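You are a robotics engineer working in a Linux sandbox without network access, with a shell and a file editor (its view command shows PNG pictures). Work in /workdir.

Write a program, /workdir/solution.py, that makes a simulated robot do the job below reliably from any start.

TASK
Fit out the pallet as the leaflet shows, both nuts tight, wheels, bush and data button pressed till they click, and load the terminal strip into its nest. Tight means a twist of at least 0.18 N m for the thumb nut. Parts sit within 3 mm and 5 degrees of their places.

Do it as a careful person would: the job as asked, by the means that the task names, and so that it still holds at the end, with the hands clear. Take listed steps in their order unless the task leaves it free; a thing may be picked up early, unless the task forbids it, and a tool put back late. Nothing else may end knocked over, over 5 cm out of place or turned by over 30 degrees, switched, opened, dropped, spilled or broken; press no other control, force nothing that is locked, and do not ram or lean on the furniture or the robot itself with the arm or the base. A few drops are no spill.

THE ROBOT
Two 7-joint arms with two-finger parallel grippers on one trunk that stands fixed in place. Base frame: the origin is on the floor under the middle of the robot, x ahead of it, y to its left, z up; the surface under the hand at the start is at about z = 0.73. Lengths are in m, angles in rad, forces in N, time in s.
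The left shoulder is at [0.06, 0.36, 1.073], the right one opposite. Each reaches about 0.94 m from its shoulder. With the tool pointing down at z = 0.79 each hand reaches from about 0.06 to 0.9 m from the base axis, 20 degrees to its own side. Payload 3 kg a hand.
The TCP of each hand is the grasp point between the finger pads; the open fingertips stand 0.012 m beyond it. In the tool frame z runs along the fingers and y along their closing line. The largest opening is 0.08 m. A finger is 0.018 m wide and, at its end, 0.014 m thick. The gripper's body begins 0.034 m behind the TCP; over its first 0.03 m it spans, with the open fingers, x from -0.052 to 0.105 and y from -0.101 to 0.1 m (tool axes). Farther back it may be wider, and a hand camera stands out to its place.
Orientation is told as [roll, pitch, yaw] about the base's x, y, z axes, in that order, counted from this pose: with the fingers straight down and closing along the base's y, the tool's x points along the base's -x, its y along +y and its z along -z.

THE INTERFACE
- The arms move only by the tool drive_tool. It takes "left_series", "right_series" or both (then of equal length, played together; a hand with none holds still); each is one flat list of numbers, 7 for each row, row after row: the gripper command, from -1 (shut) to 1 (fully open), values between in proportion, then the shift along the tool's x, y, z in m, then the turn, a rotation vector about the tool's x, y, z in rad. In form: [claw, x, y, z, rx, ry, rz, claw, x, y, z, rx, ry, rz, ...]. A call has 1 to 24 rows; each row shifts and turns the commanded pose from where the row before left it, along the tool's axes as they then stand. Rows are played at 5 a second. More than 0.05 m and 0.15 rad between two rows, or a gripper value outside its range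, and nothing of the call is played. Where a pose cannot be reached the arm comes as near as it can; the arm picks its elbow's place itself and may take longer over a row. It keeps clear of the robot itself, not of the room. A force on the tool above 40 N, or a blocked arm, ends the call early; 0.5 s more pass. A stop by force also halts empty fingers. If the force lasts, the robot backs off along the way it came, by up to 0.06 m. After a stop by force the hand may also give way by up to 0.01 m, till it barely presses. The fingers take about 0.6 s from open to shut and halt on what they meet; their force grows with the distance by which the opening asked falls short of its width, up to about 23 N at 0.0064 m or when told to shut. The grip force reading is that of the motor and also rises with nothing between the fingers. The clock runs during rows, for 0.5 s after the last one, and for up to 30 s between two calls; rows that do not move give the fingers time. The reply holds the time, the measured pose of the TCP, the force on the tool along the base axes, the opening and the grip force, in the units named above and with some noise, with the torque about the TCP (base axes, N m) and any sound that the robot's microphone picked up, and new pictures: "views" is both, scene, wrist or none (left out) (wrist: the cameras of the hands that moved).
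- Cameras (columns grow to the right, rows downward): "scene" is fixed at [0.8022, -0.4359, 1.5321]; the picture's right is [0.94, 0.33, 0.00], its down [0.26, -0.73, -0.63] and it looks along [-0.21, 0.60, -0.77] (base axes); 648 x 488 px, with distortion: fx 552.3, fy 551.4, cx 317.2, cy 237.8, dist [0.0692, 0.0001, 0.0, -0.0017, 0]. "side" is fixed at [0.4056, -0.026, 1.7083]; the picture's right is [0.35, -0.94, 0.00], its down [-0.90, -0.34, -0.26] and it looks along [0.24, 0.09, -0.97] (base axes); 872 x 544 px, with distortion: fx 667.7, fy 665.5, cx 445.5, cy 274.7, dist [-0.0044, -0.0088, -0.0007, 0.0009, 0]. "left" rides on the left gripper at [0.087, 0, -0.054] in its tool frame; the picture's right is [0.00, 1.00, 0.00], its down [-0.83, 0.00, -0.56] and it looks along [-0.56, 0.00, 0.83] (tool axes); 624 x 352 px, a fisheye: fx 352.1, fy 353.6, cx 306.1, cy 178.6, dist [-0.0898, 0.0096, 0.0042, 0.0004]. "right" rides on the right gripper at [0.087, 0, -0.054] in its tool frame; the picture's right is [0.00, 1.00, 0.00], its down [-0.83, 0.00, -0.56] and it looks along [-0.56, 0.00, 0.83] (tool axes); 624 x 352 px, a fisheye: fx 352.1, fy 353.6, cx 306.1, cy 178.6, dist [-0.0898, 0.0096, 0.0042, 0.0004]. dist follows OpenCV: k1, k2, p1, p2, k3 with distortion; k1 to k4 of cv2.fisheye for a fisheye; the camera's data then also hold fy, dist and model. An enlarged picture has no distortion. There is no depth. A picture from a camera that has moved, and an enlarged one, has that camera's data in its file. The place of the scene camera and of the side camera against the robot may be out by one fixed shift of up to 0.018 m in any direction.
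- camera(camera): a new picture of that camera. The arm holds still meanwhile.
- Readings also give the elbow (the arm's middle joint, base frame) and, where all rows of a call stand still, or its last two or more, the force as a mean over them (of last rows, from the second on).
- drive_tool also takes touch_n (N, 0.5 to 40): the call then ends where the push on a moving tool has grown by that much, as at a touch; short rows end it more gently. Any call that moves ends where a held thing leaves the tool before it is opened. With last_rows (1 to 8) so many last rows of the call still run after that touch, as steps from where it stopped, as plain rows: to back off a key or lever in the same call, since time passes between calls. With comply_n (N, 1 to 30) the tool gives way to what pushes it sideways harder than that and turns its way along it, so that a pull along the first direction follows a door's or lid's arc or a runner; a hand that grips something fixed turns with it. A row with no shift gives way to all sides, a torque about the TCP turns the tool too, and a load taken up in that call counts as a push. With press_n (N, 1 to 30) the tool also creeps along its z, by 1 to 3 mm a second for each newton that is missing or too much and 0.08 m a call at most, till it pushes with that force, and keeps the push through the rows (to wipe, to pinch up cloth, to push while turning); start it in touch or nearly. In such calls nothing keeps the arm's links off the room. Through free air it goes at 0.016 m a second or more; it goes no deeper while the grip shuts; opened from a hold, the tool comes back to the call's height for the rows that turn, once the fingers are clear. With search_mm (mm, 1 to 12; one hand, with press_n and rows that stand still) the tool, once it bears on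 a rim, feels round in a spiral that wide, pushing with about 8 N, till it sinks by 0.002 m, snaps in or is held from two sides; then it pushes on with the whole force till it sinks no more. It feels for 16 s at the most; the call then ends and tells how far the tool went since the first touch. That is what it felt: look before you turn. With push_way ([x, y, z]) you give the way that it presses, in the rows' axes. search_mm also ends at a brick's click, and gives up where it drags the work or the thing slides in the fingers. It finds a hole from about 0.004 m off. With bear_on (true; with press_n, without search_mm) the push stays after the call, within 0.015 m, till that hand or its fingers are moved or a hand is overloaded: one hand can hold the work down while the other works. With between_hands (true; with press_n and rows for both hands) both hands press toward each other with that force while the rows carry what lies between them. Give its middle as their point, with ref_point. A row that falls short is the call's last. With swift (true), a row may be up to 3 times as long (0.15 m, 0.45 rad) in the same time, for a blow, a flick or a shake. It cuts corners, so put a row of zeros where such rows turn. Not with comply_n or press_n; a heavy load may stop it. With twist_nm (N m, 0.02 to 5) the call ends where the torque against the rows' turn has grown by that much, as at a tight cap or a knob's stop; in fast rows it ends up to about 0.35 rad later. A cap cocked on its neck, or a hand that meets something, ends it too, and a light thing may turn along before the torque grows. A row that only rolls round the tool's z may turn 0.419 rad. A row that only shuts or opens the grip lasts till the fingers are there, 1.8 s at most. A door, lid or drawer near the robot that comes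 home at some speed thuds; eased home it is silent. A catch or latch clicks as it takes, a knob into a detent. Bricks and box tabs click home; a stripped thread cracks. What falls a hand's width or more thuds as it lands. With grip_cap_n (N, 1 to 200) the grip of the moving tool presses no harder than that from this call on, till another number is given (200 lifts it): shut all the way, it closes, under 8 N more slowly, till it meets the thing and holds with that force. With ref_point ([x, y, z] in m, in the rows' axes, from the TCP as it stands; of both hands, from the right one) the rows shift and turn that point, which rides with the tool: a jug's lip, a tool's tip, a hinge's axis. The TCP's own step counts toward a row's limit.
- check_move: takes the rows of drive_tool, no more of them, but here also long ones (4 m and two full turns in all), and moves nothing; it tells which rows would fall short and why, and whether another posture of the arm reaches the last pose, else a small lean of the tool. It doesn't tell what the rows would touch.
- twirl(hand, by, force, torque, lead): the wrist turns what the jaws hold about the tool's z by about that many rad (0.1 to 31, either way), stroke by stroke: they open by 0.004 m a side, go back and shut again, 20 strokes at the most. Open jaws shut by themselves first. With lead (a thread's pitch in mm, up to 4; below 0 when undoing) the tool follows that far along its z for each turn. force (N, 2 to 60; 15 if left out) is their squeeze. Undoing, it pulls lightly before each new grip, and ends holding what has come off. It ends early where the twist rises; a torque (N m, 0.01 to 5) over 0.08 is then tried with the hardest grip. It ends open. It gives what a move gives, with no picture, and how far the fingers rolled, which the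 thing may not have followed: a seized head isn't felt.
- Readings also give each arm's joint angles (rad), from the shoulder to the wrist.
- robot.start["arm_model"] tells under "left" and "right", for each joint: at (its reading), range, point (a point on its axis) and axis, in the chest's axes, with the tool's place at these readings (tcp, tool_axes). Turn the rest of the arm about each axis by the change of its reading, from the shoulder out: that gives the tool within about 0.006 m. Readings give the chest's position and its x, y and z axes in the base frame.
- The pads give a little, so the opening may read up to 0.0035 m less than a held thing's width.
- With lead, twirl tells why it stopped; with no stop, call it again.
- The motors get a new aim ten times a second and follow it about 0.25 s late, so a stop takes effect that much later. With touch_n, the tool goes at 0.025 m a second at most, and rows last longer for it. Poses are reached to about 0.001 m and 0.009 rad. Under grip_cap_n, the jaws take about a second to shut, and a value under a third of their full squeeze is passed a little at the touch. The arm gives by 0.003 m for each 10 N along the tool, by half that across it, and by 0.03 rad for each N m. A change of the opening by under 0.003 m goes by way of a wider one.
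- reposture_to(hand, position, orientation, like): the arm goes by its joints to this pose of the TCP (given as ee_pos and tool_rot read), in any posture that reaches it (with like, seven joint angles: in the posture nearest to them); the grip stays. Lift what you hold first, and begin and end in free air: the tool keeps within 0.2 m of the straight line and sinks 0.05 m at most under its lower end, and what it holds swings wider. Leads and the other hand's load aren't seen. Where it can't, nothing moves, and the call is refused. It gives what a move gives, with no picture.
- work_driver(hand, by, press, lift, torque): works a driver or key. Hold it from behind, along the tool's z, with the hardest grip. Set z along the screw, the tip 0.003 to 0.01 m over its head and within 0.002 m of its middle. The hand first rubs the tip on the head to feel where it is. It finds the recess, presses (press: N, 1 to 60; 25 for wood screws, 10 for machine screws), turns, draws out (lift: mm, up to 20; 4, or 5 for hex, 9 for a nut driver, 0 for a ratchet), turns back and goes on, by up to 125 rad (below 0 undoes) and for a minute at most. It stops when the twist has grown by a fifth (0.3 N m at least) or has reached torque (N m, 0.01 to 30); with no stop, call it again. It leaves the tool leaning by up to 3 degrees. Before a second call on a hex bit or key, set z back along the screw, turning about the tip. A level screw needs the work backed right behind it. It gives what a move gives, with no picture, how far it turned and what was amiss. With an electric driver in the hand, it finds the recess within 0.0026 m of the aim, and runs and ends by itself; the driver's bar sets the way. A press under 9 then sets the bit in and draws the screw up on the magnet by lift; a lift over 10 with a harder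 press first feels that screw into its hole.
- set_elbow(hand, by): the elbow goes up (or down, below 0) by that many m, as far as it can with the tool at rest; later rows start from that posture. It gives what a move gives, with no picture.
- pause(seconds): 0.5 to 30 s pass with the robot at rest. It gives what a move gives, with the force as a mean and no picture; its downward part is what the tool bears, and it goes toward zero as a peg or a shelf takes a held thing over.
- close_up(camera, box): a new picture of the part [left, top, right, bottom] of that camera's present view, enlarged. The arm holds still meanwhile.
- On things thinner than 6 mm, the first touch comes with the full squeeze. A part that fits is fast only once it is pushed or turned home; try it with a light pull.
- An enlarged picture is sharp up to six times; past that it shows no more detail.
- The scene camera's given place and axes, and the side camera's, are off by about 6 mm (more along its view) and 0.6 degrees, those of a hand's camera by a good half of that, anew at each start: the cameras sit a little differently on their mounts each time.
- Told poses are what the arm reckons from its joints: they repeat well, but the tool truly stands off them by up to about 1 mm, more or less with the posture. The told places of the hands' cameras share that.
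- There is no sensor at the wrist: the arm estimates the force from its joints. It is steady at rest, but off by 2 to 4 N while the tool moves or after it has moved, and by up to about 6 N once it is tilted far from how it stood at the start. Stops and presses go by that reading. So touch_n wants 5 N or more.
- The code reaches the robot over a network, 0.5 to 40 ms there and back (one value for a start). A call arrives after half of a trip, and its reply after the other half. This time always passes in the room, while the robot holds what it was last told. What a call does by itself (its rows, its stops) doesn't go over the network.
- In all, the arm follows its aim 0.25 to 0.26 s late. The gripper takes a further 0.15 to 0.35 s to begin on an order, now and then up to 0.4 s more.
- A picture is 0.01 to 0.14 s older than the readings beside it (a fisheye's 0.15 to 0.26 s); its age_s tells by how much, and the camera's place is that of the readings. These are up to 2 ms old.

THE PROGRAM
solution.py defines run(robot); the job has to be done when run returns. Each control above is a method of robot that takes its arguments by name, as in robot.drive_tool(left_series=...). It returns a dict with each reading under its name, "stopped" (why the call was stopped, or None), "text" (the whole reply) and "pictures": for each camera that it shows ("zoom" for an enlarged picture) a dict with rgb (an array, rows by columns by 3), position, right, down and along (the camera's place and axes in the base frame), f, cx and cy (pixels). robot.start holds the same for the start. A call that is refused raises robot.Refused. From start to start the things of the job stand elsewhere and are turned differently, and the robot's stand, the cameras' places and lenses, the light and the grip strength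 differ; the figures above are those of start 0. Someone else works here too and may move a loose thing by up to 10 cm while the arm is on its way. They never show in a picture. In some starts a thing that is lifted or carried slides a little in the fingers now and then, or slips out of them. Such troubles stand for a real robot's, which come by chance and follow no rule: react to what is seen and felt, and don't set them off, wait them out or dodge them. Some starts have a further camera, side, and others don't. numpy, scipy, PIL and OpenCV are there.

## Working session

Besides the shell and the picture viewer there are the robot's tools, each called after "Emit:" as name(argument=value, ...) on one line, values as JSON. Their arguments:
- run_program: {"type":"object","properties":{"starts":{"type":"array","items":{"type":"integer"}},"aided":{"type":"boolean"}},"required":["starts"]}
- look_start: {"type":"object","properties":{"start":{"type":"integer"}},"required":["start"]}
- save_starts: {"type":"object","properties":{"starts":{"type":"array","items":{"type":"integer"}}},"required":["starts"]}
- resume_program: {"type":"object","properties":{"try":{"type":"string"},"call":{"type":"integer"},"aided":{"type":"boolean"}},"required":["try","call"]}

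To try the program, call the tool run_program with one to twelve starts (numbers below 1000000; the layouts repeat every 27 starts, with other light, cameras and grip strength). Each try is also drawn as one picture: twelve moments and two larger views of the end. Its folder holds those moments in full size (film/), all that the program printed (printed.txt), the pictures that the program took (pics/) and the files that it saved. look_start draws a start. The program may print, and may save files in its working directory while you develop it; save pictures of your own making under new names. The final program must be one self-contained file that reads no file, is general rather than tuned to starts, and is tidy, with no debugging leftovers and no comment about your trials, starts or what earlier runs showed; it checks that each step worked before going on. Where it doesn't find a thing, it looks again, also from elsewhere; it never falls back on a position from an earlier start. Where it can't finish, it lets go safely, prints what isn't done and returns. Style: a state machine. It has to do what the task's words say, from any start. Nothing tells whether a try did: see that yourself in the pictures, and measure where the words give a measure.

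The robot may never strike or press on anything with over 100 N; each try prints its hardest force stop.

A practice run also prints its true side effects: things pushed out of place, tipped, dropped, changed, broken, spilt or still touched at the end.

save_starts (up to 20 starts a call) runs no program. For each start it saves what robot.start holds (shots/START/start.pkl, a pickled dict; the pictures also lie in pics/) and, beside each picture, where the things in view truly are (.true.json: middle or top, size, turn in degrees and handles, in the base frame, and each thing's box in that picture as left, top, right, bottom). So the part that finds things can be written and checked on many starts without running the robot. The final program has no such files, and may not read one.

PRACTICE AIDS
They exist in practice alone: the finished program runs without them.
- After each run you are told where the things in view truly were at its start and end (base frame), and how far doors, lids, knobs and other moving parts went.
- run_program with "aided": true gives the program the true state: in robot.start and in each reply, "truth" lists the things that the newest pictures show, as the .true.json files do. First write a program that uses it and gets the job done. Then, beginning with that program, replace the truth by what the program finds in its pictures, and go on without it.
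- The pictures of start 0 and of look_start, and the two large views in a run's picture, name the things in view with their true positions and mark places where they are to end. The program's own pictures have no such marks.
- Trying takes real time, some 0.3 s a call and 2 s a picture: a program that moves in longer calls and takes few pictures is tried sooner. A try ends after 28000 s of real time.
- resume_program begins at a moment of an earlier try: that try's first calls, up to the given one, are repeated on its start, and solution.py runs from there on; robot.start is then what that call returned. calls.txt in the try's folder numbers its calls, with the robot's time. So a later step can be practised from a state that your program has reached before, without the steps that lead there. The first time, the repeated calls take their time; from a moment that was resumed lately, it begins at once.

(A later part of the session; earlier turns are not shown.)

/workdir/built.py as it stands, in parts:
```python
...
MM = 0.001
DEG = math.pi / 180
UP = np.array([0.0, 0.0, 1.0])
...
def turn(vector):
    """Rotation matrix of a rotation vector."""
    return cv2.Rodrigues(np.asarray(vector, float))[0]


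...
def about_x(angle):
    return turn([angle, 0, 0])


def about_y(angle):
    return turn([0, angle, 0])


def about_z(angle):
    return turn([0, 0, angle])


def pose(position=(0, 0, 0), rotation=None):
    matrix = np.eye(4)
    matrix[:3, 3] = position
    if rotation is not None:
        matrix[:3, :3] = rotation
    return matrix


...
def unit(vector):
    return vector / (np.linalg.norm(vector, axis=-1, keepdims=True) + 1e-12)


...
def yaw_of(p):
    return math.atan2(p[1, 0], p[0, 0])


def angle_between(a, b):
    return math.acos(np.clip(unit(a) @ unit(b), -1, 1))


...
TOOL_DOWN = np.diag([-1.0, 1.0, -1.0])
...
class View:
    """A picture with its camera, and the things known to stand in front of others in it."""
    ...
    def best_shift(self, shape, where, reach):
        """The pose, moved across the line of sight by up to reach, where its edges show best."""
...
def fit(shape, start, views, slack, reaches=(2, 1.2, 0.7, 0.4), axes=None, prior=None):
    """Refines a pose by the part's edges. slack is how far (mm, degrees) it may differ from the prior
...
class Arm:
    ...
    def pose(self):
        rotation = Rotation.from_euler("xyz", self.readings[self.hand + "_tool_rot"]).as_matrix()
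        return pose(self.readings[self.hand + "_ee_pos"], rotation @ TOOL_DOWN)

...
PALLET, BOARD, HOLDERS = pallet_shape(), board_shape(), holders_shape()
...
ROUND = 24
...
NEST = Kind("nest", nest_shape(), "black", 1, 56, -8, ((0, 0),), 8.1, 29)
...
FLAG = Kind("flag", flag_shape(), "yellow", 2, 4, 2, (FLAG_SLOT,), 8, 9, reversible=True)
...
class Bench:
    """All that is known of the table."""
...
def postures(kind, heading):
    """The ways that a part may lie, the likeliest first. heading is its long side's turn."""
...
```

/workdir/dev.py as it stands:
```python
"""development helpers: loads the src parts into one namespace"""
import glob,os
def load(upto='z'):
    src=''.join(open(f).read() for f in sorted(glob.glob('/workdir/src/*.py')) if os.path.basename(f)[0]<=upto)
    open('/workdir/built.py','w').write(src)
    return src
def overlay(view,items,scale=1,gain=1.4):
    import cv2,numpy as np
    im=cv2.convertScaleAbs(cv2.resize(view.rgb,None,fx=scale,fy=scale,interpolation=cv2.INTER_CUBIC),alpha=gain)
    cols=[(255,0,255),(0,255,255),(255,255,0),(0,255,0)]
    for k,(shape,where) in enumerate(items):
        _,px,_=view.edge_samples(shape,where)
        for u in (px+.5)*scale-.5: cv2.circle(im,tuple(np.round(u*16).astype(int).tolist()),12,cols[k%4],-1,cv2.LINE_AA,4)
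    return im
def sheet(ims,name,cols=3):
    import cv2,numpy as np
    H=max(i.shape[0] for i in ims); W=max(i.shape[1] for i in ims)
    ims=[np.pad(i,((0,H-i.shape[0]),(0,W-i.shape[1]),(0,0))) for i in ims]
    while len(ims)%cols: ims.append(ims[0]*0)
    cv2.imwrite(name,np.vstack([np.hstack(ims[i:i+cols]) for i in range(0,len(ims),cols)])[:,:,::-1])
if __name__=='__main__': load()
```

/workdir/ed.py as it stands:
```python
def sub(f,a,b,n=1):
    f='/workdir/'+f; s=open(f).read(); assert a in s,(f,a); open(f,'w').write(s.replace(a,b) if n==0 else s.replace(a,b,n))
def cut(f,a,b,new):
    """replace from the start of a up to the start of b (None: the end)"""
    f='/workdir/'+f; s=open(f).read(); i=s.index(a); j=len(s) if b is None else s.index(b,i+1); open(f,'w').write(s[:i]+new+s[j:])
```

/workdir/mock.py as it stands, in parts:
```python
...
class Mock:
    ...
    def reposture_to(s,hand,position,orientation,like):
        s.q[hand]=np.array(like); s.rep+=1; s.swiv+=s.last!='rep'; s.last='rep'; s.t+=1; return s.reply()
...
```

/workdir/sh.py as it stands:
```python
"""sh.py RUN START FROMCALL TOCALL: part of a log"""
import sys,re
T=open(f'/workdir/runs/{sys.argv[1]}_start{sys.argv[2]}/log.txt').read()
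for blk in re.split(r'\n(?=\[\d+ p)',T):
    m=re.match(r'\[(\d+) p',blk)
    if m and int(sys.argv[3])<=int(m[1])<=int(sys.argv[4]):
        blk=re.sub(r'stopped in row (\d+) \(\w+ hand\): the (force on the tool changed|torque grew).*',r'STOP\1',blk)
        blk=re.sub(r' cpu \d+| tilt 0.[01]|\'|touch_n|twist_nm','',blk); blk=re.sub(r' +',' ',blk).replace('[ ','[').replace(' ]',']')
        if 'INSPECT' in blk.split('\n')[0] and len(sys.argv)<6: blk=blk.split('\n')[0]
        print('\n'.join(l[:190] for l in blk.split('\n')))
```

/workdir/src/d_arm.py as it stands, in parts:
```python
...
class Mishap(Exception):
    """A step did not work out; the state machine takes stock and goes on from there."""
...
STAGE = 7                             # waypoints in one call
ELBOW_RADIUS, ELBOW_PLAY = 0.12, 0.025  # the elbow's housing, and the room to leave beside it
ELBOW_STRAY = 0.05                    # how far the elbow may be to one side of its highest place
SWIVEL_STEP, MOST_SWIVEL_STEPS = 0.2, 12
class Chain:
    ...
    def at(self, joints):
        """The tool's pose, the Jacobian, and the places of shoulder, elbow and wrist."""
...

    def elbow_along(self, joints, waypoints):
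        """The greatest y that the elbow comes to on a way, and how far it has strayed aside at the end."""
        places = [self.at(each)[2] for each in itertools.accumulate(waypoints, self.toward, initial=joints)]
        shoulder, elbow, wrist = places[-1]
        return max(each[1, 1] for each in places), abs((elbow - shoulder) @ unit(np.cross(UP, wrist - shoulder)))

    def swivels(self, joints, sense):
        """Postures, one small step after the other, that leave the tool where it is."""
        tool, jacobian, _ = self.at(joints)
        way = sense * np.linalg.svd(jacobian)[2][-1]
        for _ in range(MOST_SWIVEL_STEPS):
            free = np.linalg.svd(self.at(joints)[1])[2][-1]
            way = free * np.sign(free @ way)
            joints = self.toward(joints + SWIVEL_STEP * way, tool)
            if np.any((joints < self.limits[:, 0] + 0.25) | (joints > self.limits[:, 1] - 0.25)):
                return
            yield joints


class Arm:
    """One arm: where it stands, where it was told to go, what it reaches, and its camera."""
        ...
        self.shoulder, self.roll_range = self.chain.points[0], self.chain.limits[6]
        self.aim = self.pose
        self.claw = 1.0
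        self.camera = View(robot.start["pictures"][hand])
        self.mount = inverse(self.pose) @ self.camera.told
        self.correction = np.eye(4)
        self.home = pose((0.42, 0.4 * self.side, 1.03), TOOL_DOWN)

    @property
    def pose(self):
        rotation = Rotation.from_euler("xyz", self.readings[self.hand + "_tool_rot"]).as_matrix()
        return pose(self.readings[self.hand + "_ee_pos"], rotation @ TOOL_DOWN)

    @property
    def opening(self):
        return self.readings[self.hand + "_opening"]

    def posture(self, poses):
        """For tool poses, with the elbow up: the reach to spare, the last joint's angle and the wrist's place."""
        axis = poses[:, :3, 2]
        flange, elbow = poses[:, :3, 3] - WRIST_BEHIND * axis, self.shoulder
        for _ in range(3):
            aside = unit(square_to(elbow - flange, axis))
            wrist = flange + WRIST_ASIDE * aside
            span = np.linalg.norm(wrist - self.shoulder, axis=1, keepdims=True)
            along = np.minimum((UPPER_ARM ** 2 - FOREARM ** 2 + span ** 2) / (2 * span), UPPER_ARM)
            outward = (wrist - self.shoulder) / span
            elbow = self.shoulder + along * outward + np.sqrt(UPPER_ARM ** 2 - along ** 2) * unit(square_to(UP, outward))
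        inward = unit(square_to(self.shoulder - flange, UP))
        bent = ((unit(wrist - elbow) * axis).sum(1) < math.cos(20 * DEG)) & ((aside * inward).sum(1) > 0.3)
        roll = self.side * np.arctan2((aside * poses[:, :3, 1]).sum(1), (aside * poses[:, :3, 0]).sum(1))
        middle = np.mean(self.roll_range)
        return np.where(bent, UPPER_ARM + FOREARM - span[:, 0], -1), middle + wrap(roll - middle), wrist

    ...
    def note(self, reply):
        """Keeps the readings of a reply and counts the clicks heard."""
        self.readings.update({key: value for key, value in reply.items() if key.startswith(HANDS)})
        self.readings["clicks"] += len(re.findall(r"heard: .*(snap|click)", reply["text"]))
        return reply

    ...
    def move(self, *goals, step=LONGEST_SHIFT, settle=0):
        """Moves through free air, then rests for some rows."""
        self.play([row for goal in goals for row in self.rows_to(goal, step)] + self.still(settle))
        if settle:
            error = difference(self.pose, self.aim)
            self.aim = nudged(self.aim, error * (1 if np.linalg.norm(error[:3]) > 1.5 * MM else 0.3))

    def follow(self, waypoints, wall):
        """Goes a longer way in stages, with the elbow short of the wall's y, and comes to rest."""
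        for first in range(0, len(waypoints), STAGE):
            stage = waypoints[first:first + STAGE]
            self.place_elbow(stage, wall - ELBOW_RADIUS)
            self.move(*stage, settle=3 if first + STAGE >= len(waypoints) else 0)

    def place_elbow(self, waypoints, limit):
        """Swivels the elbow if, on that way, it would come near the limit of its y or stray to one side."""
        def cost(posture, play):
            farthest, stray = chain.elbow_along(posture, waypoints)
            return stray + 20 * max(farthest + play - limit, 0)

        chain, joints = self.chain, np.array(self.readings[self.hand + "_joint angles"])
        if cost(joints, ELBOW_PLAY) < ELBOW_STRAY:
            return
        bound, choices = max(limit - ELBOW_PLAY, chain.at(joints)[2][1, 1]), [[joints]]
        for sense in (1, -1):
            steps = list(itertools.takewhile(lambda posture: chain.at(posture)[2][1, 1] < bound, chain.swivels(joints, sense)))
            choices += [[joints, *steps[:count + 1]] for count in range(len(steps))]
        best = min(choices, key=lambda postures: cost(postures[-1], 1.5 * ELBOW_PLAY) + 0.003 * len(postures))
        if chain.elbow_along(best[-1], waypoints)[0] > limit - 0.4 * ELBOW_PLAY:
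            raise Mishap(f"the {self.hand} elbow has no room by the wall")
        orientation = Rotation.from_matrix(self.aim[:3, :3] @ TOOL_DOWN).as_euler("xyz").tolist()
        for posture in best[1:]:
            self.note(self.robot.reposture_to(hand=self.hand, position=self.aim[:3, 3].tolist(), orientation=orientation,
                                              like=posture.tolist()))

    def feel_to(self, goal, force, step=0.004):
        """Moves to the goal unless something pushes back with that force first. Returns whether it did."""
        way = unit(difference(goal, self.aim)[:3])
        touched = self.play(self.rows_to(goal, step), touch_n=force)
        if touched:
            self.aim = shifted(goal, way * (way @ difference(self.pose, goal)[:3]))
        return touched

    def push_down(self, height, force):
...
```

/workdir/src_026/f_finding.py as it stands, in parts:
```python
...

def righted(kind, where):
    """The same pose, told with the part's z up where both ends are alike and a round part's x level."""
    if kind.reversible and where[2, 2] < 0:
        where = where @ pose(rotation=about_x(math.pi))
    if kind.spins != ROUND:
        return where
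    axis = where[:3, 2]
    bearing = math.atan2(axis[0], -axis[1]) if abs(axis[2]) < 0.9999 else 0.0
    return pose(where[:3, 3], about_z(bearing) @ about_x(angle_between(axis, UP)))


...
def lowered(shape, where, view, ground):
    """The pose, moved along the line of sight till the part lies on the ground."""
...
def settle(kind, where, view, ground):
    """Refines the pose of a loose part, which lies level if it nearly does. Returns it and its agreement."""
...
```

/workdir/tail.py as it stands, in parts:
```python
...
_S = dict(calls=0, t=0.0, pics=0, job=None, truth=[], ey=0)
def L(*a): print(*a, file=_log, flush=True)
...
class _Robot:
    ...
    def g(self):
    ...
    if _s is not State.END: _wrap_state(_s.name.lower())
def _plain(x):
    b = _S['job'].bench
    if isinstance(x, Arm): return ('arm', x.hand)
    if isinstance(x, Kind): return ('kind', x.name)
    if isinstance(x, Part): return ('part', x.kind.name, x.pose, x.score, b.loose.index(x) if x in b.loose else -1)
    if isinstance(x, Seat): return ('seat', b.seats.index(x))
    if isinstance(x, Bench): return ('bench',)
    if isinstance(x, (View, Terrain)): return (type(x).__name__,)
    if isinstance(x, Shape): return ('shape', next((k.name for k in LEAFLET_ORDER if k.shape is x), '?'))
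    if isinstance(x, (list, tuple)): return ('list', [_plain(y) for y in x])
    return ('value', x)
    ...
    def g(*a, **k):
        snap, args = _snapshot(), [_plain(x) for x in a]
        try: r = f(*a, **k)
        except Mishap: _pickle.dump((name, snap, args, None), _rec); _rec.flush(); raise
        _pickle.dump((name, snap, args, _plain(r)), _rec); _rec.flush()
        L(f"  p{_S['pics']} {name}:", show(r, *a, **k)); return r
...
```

```bash
cd /workdir && python sh.py 030 23 415 445 | cut -c1-260; grep -n "leant" runs/030_start23/log.txt | cut -c1-400; sed -n 424,436p runs/030_start23/calls.txt; python - <<'E'
import pickle,numpy as np
np.set_printoptions(precision=2,suppress=True,linewidth=200)
f=open('runs/030_start23/rec.pkl','rb')
while True:
    try: n,s,a,r=pickle.load(f)
    except EOFError: break
    if 415<s['call']<450: print(n,s['call'],s['readings']['left_joint angles'],s['readings']['left_elbow'],s['readings']['left_ee_pos'],s['readings']['left_tool_rot'])
E
```

```text
[424 p73] 638s GRASP
 [426] l {: 9} [632.6 -254.7 745.5] F[-2.4 -1.7 -0.2] Tz -0.03 op 33.7 
[428 p73] 646s CARRY
 [430] ELBOW left [32.3 20.5 118.8] -> [32.1 20.3 119.] dq 0.062 dp [-1.1 0.6 -0.1] t 649.7 
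 [431] ELBOW left [32.1 20.3 119.] -> [31.8 19.8 119.2] dq 0.045 dp [-0.2 0.2 0.3] t 650.6 
 [432] ELBOW left [31.8 19.8 119.2] -> [31.7 19.8 119.4] dq 0.072 dp [-0.1 0.1 0.1] t 651.5 
 [433] ELBOW left [31.7 19.8 119.4] -> [31.3 19.5 119.6] dq 0.017 dp [0.3 0.2 0.8] t 652.5 
 [434] ELBOW left [31.3 19.5 119.6] -> [31.4 19.5 119.6] dq 0.155 dp [0.1 0.3 0.4] t 653.4 
 [435] ELBOW left [31.4 19.5 119.6] -> [31.1 19.3 119.9] dq 0.013 dp [-0.1 0.1 0.3] t 654.5 
 [436] ELBOW left [31.1 19.3 119.9] -> [31.1 19.3 119.9] dq 0.151 dp [-0. 0. 0.4] t 655.4 
 [437] ELBOW left [31.1 19.3 119.9] -> [31.1 19.3 119.9] dq 0.291 dp [-0. -0.1 0.5] t 656.3 
 [438] ELBOW left [31.1 19.3 119.9] -> [31.1 19.3 119.9] dq 0.432 dp [-0. -0.1 0.4] t 657.6 
 [439] ELBOW left [31.1 19.3 119.9] -> [30.9 19.1 120.1] dq 0.193 dp [-0.2 0.3 0.4] t 659.0 
 [440] ELBOW left [30.9 19.1 120.1] -> [30.9 19.2 120.1] dq 0.334 dp [0.7 0.4 -0.1] t 660.2 
 [441] ELBOW left [30.9 19.2 120.1] -> [30.9 19.2 120.1] dq 0.476 dp [0.2 0.2 0.3] t 661.5 
 [442] l {} [679. 125.8 788.] F[-1.5 0.2 -1.8] Tz 0.18 op 22.4 the left forearm leant on something, up to 28 N | stopped in row 7 (left hand): the arm was blocked (forearm on something outsi
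 MISHAP the left arm was stopped in row 7 (left hand): the arm was blocked (forearm on something outside); the commanded pose is now the measured one
[442 p73] 665s RECOVER
[442 p73] 665s CARRY
 [443] ELBOW left [34.7 42.9 121.2] -> [34.7 42.1 121.7] dq 0.047 dp [-0.1 0. -0.2] t 665.6 
 [444] ELBOW left [34.7 42.1 121.7] -> [34.6 41.1 122.3] dq 0.073 dp [0.1 -0.1 0.1] t 666.6 
 [445] ELBOW left [34.6 41.1 122.3] -> [34.4 39.6 123.1] dq 0.048 dp [0. -0.4 0.2] t 667.5 
 [446] ELBOW left [34.4 39.6 123.1] -> [34.2 38.4 123.6] dq 0.069 dp [0. -0.2 0.1] t 668.4 
 [447] ELBOW left [34.2 38.4 123.6] -> [34. 36.9 124.1] dq 0.072 dp [0.1 -0.4 -0.1] t 669.4 
 [448] ELBOW left [34. 36.9 124.1] -> [33.4 34.5 124.9] dq 0.004 dp [-0.2 0.3 0.] t 670.4 
 [449] ELBOW left [33.4 34.5 124.9] -> [33.1 32.9 125.3] dq 0.019 dp [-0.3 -0.2 -0.2] t 671.2 
 [450] ELBOW left [33.1 32.9 125.3] -> [32.6 31.3 125.6] dq 0.027 dp [-0.2 -0.1 -0.3] t 672.2 
 [451] ELBOW left [32.6 31.3 125.6] -> [31.9 28.6 125.8] dq 0.024 dp [0. -0.1 0.1] t 673.1 
 p74 measure_held: [2. 0.2 -0.3] [0.1 1.1 -0.1] op 22.4 gf 34.8
256:    [442] l {} [679.  125.8 788. ] F[-1.5  0.2 -1.8] Tz 0.18 op 22.4 the left forearm leant on something, up to 28 N | stopped in row 7 (left hand): the arm was blocked (forearm on something outside); the commanded pose is now th
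424 638.1 s close_up
425 642.0 s drive_tool
426 643.8 s drive_tool
427 644.9 s drive_tool
428 646.4 s drive_tool
429 648.4 s drive_tool
430 649.7 s reposture_to
431 650.6 s reposture_to
432 651.5 s reposture_to
433 652.5 s reposture_to
434 653.4 s reposture_to
435 654.5 s reposture_to
436 655.4 s reposture_to
identify 424 [0.911, 1.11, -0.084, 1.206, -1.365, 0.447, -1.279] [0.2611, 0.1119, 1.14] [0.6122, -0.2507, 0.7895] [0.0, 0.874, 2.93]
look_again 423 [0.911, 1.11, -0.084, 1.206, -1.365, 0.447, -1.279] [0.2611, 0.1119, 1.14] [0.6122, -0.2507, 0.7895] [0.0, 0.874, 2.93]
```

```bash
cd /workdir && python - <<'E'
from ed import *
cut('src/d_arm.py','    def elbow_along(','    def swivels','''    def elbow_along(self, joints, waypoints):
        """The elbow's y at the start and at each waypoint, and how far it has strayed aside at the end."""
        places = np.array([self.at(each)[2] for each in itertools.accumulate(waypoints, self.toward, initial=joints)])
        shoulder, elbow, wrist = places[-1]
        return places[:, 1, 1], abs((elbow - shoulder) @ unit(np.cross(UP, wrist - shoulder)))

''')
sub('src/d_arm.py','''    def posture(self, poses):''','''    @property
    def joints(self):
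        return np.array(self.readings[self.hand + "_joint angles"])

    def posture(self, poses):''')
cut('src/d_arm.py','    def follow(','    def feel_to','''    def follow(self, waypoints, wall):
        """Goes a longer way and comes to rest; in stages, which are shorter where the elbow nears the wall's y."""
        limit = wall - ELBOW_RADIUS
        while waypoints:
            self.place_elbow(waypoints[:STAGE], limit)
            ys, _ = self.chain.elbow_along(self.joints, waypoints[:STAGE])
            safe = (ys <= ys[0]) | (ys + 0.4 * (ys - ys[0]) < limit - ELBOW_PLAY / 3)
            count = np.cumprod(safe[1:]).sum()
            if not count:
                raise Mishap(f"the {self.hand} elbow has no room by the wall")
            self.move(*waypoints[:count], settle=3 if count == len(waypoints) else 0)
            waypoints = waypoints[count:]

    def place_elbow(self, waypoints, limit):
        """Swivels the elbow if, on that way, it would come near the limit of its y or stray to one side."""
        def cost(posture, play):
            ys, stray = chain.elbow_along(posture, waypoints)
            return stray + 20 * max(ys.max() + play - limit, 0)

        chain, joints = self.chain, self.joints
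        if cost(joints, ELBOW_PLAY) < ELBOW_STRAY:
            return
        bound, choices = max(limit - ELBOW_PLAY, chain.at(joints)[2][1, 1]), [[joints]]
        for sense in (1, -1):
            steps = list(itertools.takewhile(lambda posture: chain.at(posture)[2][1, 1] < bound, chain.swivels(joints, sense)))
            choices += [[joints, *steps[:count + 1]] for count in range(len(steps))]
        goal = {"position": self.aim[:3, 3].tolist(),
                "orientation": Rotation.from_matrix(self.aim[:3, :3] @ TOOL_DOWN).as_euler("xyz").tolist()}
        for posture in min(choices, key=lambda postures: cost(postures[-1], 1.5 * ELBOW_PLAY) + 0.004 * len(postures))[1:]:
            if np.abs(posture - self.joints).max() > 2 * SWIVEL_STEP:
                break
            if self.note(self.robot.reposture_to(hand=self.hand, like=posture.tolist(), **goal))["stopped"]:
                self.aim = self.pose
                raise Mishap(f"the {self.hand} arm was stopped as its elbow swivelled")

''')
sub('tail.py',"def _plain(x):","""_move = Arm.move
def _logged_move(arm, *goals, **k):
    ys, _ = arm.chain.elbow_along(arm.joints, goals); q0 = arm.joints
    _pickle.dump((arm.hand, q0, arm.aim, goals), _mov)
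    try: _move(arm, *goals, **k)
    finally:
        y = arm.readings[arm.hand + '_elbow'][1]; _pickle.dump((arm.joints, arm.pose), _mov); _mov.flush()
        if abs(y - ys[-1]) > .012: L(f"    [{_S['calls']}] PRED {arm.hand} from {ys[0]*1e3:.0f} pred {ys[-1]*1e3:.0f} got {y*1e3:.0f} q {q0} -> {arm.joints}")
Arm.move = _logged_move; _mov = open('mov.pkl', 'wb')
def _plain(x):""")
E
(timeout 560 python mock.py 0 20 23 0 1 2 3 4 5 6 7 18 19 21 > m1.txt 2>&1 &  timeout 560 python mock.py 0 8 9 10 11 12 13 14 15 16 17 22 24 25 26 > m2.txt 2>&1; wait); cat m1.txt m2.txt | grep -v "fitted out\|-1000" | cut -c1-150 | head -80
```

```text
20 sim 582s calls 336 swivels 7/21 elbow gap 41 lim 0.23 cpu 9s
23 sim 643s calls 360 swivels 9/42 elbow gap 47 lim 0.32 cpu 11s
0 sim 502s calls 293 swivels 3/12 elbow gap 39 lim 0.30 cpu 6s
1 sim 464s calls 274 swivels 3/11 elbow gap 88 lim 0.33 cpu 5s
2 sim 514s calls 303 swivels 4/14 elbow gap 122 lim 0.16 cpu 7s
3 sim 554s calls 318 swivels 6/22 elbow gap 70 lim 0.33 cpu 7s
4 sim 562s calls 325 swivels 3/13 elbow gap 93 lim 0.33 cpu 7s
5 sim 545s calls 320 swivels 5/14 elbow gap 78 lim 0.33 cpu 7s
6 sim 487s calls 293 swivels 2/5 elbow gap 161 lim 0.33 cpu 5s
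7 sim 472s calls 281 swivels 2/7 elbow gap 86 lim 0.33 cpu 5s
18 sim 543s calls 319 swivels 3/10 elbow gap 52 lim 0.33 cpu 6s
19 sim 435s calls 265 swivels 0/0 elbow gap 187 lim 0.33 cpu 4s
21 sim 543s calls 318 swivels 5/22 elbow gap 115 lim 0.33 cpu 6s
8 sim 565s calls 320 swivels 8/30 elbow gap 63 lim 0.33 cpu 8s
9 sim 523s calls 306 swivels 3/12 elbow gap 93 lim 0.33 cpu 6s
10 sim 494s calls 282 swivels 7/23 elbow gap 53 lim 0.33 cpu 6s
11 sim 484s calls 278 swivels 5/21 elbow gap 35 lim 0.22 cpu 6s
12 sim 490s calls 281 swivels 5/21 elbow gap 54 lim 0.24 cpu 6s
13 sim 499s calls 286 swivels 7/26 elbow gap 95 lim 0.30 cpu 6s
14 sim 496s calls 288 swivels 5/16 elbow gap 49 lim 0.32 cpu 6s
15 sim 533s calls 314 swivels 4/13 elbow gap 74 lim 0.33 cpu 6s
16 sim 557s calls 319 swivels 6/24 elbow gap 61 lim 0.26 cpu 7s
17 sim 493s calls 280 swivels 7/24 elbow gap 39 lim 0.33 cpu 6s
22 sim 559s calls 316 swivels 8/31 elbow gap 86 lim 0.29 cpu 8s
24 sim 526s calls 311 swivels 5/15 elbow gap 74 lim 0.27 cpu 7s
25 sim 525s calls 306 swivels 6/23 elbow gap 135 lim 0.33 cpu 6s
26 sim 460s calls 275 swivels 2/6 elbow gap 160 lim 0.33 cpu 4s
```

```bash
cd /workdir && ls runs/024_start11 | head; ls runs/024_start11/pics | sed -n 80,90p; cat runs/024_start11/pics/042*.json | head -c 700; echo; cat pp.py; grep -n "corr\|identify: nest\|MISHAP\|board \[" runs/024_start11/log.txt | head -30 | cut -c1-200; python pp.py 024 11 42 52 57 61 63 65
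```

```text
calls.txt
film
film.png
log.txt
pics
printed.txt
solution.py
082_zoom.png
088_zoom.json
088_zoom.png
090_zoom.json
090_zoom.png
099_zoom.json
099_zoom.png
101_left.json
101_left.png
102_zoom.json
102_zoom.png
{"position": [0.4874, 0.0111, 1.1], "right": [0.0019, 1.0, 0.0034], "down": [0.8257, -0.0035, 0.5641], "along": [0.5641, 0.0017, -0.8257], "f": 1603.5, "cx": 671.5, "cy": 969.2, "age_s": 0.229}
"""pp.py RUN START p1 p2 ... : sheet of the program's pictures by log number"""
import sys,glob,cv2,numpy as np,dev
fs=[f for f in sorted(glob.glob(f'/workdir/runs/{sys.argv[1]}_start{sys.argv[2]}/pics/*.png')) if '/000_' not in f]
ims=[]
for p in sys.argv[3:]:
    im=cv2.imread(fs[int(p)-1])[:,:,::-1]; s=400/im.shape[0]
    im=cv2.convertScaleAbs(cv2.resize(im,None,fx=s,fy=s,interpolation=cv2.INTER_AREA),alpha=1.3)[:, :520].copy()
    cv2.putText(im,p,(5,20),0,0.7,(255,255,0),2); ims.append(im)
dev.sheet(ims,'/workdir/v/m.png',min(4,len(ims)))
2:  board [696.6   5.5 740. ] tilt 0.0 yaw 0.3 pallet [737.4   6.5 757. ] tilt 0.0 yaw 0.0 leaflet [843.4   1.3 729.9] tilt 0.0 yaw 0.9
4:  board [696.6   5.5 740. ] tilt 0.0 yaw 0.3 pallet [739.6  10.2 757. ] tilt 0.1 yaw 0.2 leaflet [843.4   1.3 729.9] tilt 0.0 yaw 0.9
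5:  corr [ 2.4  2.3 -2.3] [0.1 0.2 0.1]
6:  corr [-1.6 -0.2 10.6] [-0.1 -0.3 -0.2]
8:  p12 identify: nest 0.95 [779.9 215.8 747.5] tilt 0.0 yaw 0.2 from [780.  214.6]
37:  board [696.8  10.  739.9] tilt 0.0 yaw 0.3 pallet [739.6  10.2 757. ] tilt 0.1 yaw 0.2 leaflet [845.2   5.  730. ] tilt 0.0 yaw 1.2
78:  MISHAP the left arm was stopped in row 11 (left hand): the held thing left the tool; the commanded pose is now the measured one
85:  p42 identify: nest 0.25 [764.1 146.2 761.1] tilt 10.8 yaw -0.9 from [778.9 148.5]
94:  p52 identify: nest 0.26 [762.8 149.  761.4] tilt 10.5 yaw -0.8 from [781.  157.8]
98:  p57 identify: nest 0.15 [758.7 145.5 765.1] tilt 180.0 yaw -8.6 from [776.4 169.7]
101:  p61 identify: nest 0.25 [778.8 120.4 765. ] tilt 180.0 yaw 25.2 from [799.4 161.3]
102:  p63 identify: nest 0.21 [769.8 140.1 759.4] tilt 8.9 yaw 173.7 from [780.1 158. ]
103:  p65 identify: nest 0.32 [753.  128.1 767.3] tilt 19.1 yaw -176.2 from [775.5 135.4]
104:  p68 identify: nest 0.31 [766.  123.8 764.8] tilt 4.4 yaw 4.9 from [778.1 102.3]
105:  p70 identify: nest 0.29 [757.9 122.2 780.9] tilt 90.3 yaw -90.5 from [774.5 138.1]
106:  MISHAP not found: nest
113:  p75 identify: nest 0.26 [769.7 145.8 761.4] tilt 10.6 yaw 179.3 from [779.5 149.4]
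122:  p85 identify: nest 0.23 [767.2 140.4 765.1] tilt 0.0 yaw -171.8 from [777.6 157.4]
127:  p91 identify: nest 0.13 [743.9 122.4 785.1] tilt 90.0 yaw -127.3 from [778.6 175.9]
129:  p94 identify: nest 0.23 [763.4  95.2 777.5] tilt 9.5 yaw 44.6 from [800.  162.4]
132:  p98 identify: nest 0.25 [756.2 138.6 760.5] tilt 9.2 yaw -178.0 from [780.5 157.9]
135:  p102 identify: nest 0.26 [743.  129.5 781. ] tilt 89.6 yaw -84.2 from [783.5 135.8]
137:  p106 identify: nest 0.32 [765.4 123.8 765.8] tilt 4.5 yaw 5.0 from [778.3 102.1]
138:  p108 identify: nest 0.22 [764.5 121.2 765.1] tilt 180.0 yaw 6.9 from [777.2 138.3]
141:  MISHAP not found: nest
148:  p115 identify: nest 0.26 [766.4 146.6 765.8] tilt 9.9 yaw 179.6 from [779.  148.9]
157:  p125 identify: nest 0.27 [762.9 143.4 762.3] tilt 12.0 yaw -2.2 from [779.7 157.6]
162:  MISHAP the left arm was stopped in row 11 (left hand): the arm was blocked; the commanded pose is now the measured one
170:  p132 identify: nest 0.25 [768.9 145.9 762.4] tilt 10.1 yaw 179.6 from [779.  149.5]
179:  p142 identify: nest 0.28 [734.1 134.7 786.3] tilt 86.4 yaw 6.1 from [775.3 156. ]
```

View /workdir/v/m.png

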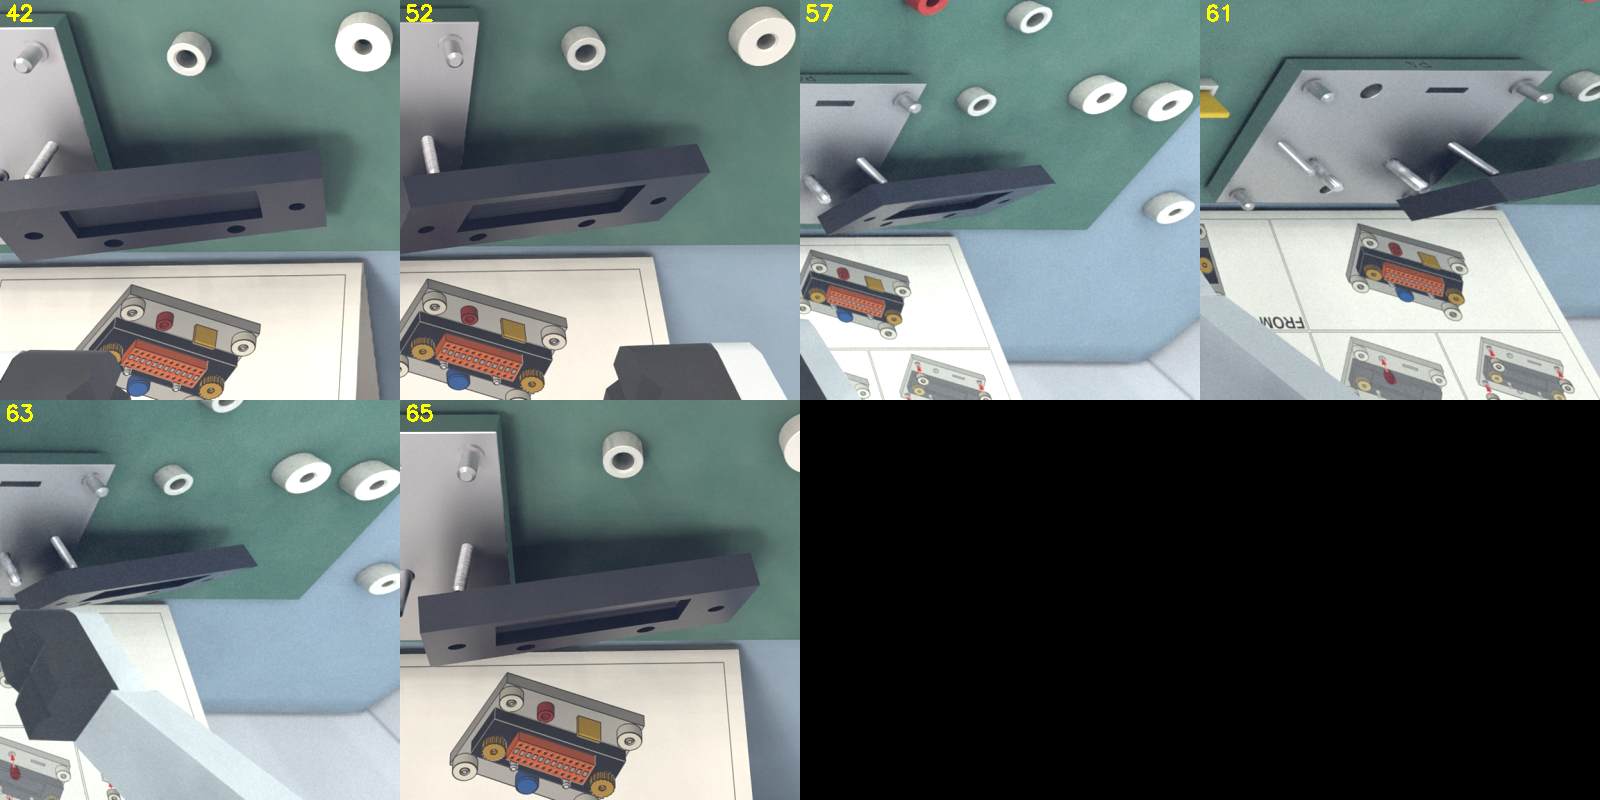

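```bash
cd /workdir && python - <<'E'
from ed import *
sub('src/f_finding.py','''def righted(kind, where):''','''def odd_postures(kind, heading):
    """The ways that a part may lie when it has fallen against something."""
    if kind.spins == ROUND:
        rings = ((72, 16), (108, 16), (125, 12), (142, 10), (160, 8))
        return [about_z(2 * math.pi * index / count) @ about_x(tilt * DEG)
                for tilt, count in rings for index in range(count)]
    if kind is FLAG:
        angles = itertools.product(range(0, 180, 20), (0, -25, 25, -50, 50), (45, 70, 90, 110, 135))
    else:
        yaws = [half + yaw for half in range(0, 360 // kind.spins, 180) for yaw in (0, -9, 9)]
        angles = itertools.product(yaws, (0, -10, 10, -20, 20), (0, -20, 20, -40, 40, -60, 60))
    return [about_z(heading + yaw * DEG) @ about_x(slope * DEG) @ about_y(roll * DEG) for yaw, slope, roll in angles]


def righted(kind, where):''')
E
cat > t14.py <<'E'
import dev,glob,json,time,sys; exec(dev.load('z'))
np.set_printoptions(precision=1,suppress=True,linewidth=200)
def P(p): return f"{p[:3,3]*1e3} tilt {angle_between(p[:3,2],UP)/DEG:.1f} yaw {yaw_of(p)/DEG:.1f}"
fs=[f for f in sorted(glob.glob('runs/024_start11/pics/*.png')) if '/000_' not in f]
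b=Bench(); b.board=pose((.6968,.010,.74)); b.pallet=pose((.7396,.0102,.757)); b.leaflet=pose((.845,.005,.73))
for s in b.seats[:2]: s.filled=True
corr=pose(np.array([2.4,2.3,-2.3])*MM,turn(np.array([.1,.2,.1])*DEG)); ims=[]
ground=b.ground()
for p,xy,yaw in ((42,(778.9,148.5),-5),(52,(781,157.8),-7),(57,(776.4,169.7),-8),(63,(780.1,158),-8),(65,(775.5,135.4),-5),(75,(779.5,149.4),-3)):
    pic=json.load(open(fs[p-1][:-3]+'json')); pic['rgb']=cv2.imread(fs[p-1])[:,:,::-1].copy(); v=View(pic,corr); v.screens=[(HOLDERS,b.board),(PALLET,b.pallet)]
    spot=pose((xy[0]*MM,xy[1]*MM,.746),about_z(yaw*DEG)); t=time.time(); G=[]; shape=NEST.shape
    for R in odd_postures(NEST,yaw*DEG):
        w=lowered(shape,pose(spot[:3,3],R),v,ground); w=v.best_shift(shape,w,14*MM)
        G.append(fit(shape,w,[v],(6,6,10,10,10,10),(6,4,2.5,1.5,1,.6)))
    G.sort(key=lambda g:-g[1]); print(p,'%.1fs'%(time.time()-t),[round(g[1],2) for g in G[:12]],P(G[0][0]))
    w,s=fit(shape,G[0][0],[v],(6,6,10,10,10,10),(2,1.5,1,.6,.4)); print('   ',round(s,2),P(w),'settle',P(settle(NEST,w,v,ground)[0]),settle(NEST,w,v,ground)[1])
    ims.append(dev.overlay(v,[(shape,w)]))
dev.sheet([cv2.resize(i,(500,500)) for i in ims],'v/m.png')
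E
python t14.py
```

```text
42 9.4s [np.float32(0.41), np.float32(0.41), np.float32(0.4), np.float32(0.39), np.float32(0.38), np.float32(0.38), np.float32(0.38), np.float32(0.38), np.float32(0.37), np.float32(0.36), np.float32(0.35), np.float32(0.35)] [745.5 167.3 795.5] tilt 45.8 yaw -178.9
    0.4 [744.4 167.9 796.5] tilt 44.8 yaw -179.2 settle [763.5 159.2 776.7] tilt 51.6 yaw -179.1 0.31842571
52 9.7s [np.float32(0.46), np.float32(0.44), np.float32(0.36), np.float32(0.35), np.float32(0.34), np.float32(0.33), np.float32(0.32), np.float32(0.32), np.float32(0.31), np.float32(0.31), np.float32(0.3), np.float32(0.3)] [764.6 136.4 773.2] tilt 29.2 yaw -17.1
    0.51 [767.8 138.  769.3] tilt 29.0 yaw -16.4 settle [758.  133.6 780.5] tilt 30.1 yaw -18.6 0.48376343
57 8.6s [np.float32(0.67), np.float32(0.54), np.float32(0.48), np.float32(0.45), np.float32(0.44), np.float32(0.4), np.float32(0.36), np.float32(0.34), np.float32(0.32), np.float32(0.31), np.float32(0.31), np.float32(0.31)] [736.5 121.5 800.8] tilt 46.2 yaw 152.0
    0.67 [736.  120.9 801.4] tilt 46.2 yaw 151.8 settle [745.6 134.  789.3] tilt 46.3 yaw 154.8 0.6755478
63 9.2s [np.float32(0.61), np.float32(0.6), np.float32(0.55), np.float32(0.55), np.float32(0.49), np.float32(0.47), np.float32(0.47), np.float32(0.45), np.float32(0.43), np.float32(0.43), np.float32(0.39), np.float32(0.39)] [735.2 117.4 802. ] tilt 38.3 yaw 158.5
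    0.69 [744.6 125.  793.4] tilt 38.4 yaw 162.7 settle [760.6 139.1 778.7] tilt 38.3 yaw 169.8 0.6767301
65 10.8s [np.float32(0.95), np.float32(0.95), np.float32(0.85), np.float32(0.7), np.float32(0.7), np.float32(0.69), np.float32(0.65), np.float32(0.39), np.float32(0.39), np.float32(0.37), np.float32(0.37), np.float32(0.34)] [765.8 129.5 773.2] tilt 26.8 yaw -6.8
    0.95 [765.8 129.5 773.2] tilt 26.8 yaw -6.8 settle [765.8 129.5 773.2] tilt 26.8 yaw -6.8 0.94561243
75 13.2s [np.float32(0.42), np.float32(0.4), np.float32(0.4), np.float32(0.4), np.float32(0.39), np.float32(0.39), np.float32(0.38), np.float32(0.37), np.float32(0.37), np.float32(0.36), np.float32(0.36), np.float32(0.32)] [742.5 168.5 798.7] tilt 45.5 yaw -179.2
    0.43 [739.9 169.6 801.4] tilt 44.5 yaw -179.2 settle [764.9 158.2 775.5] tilt 50.6 yaw -179.2 0.31853914
```

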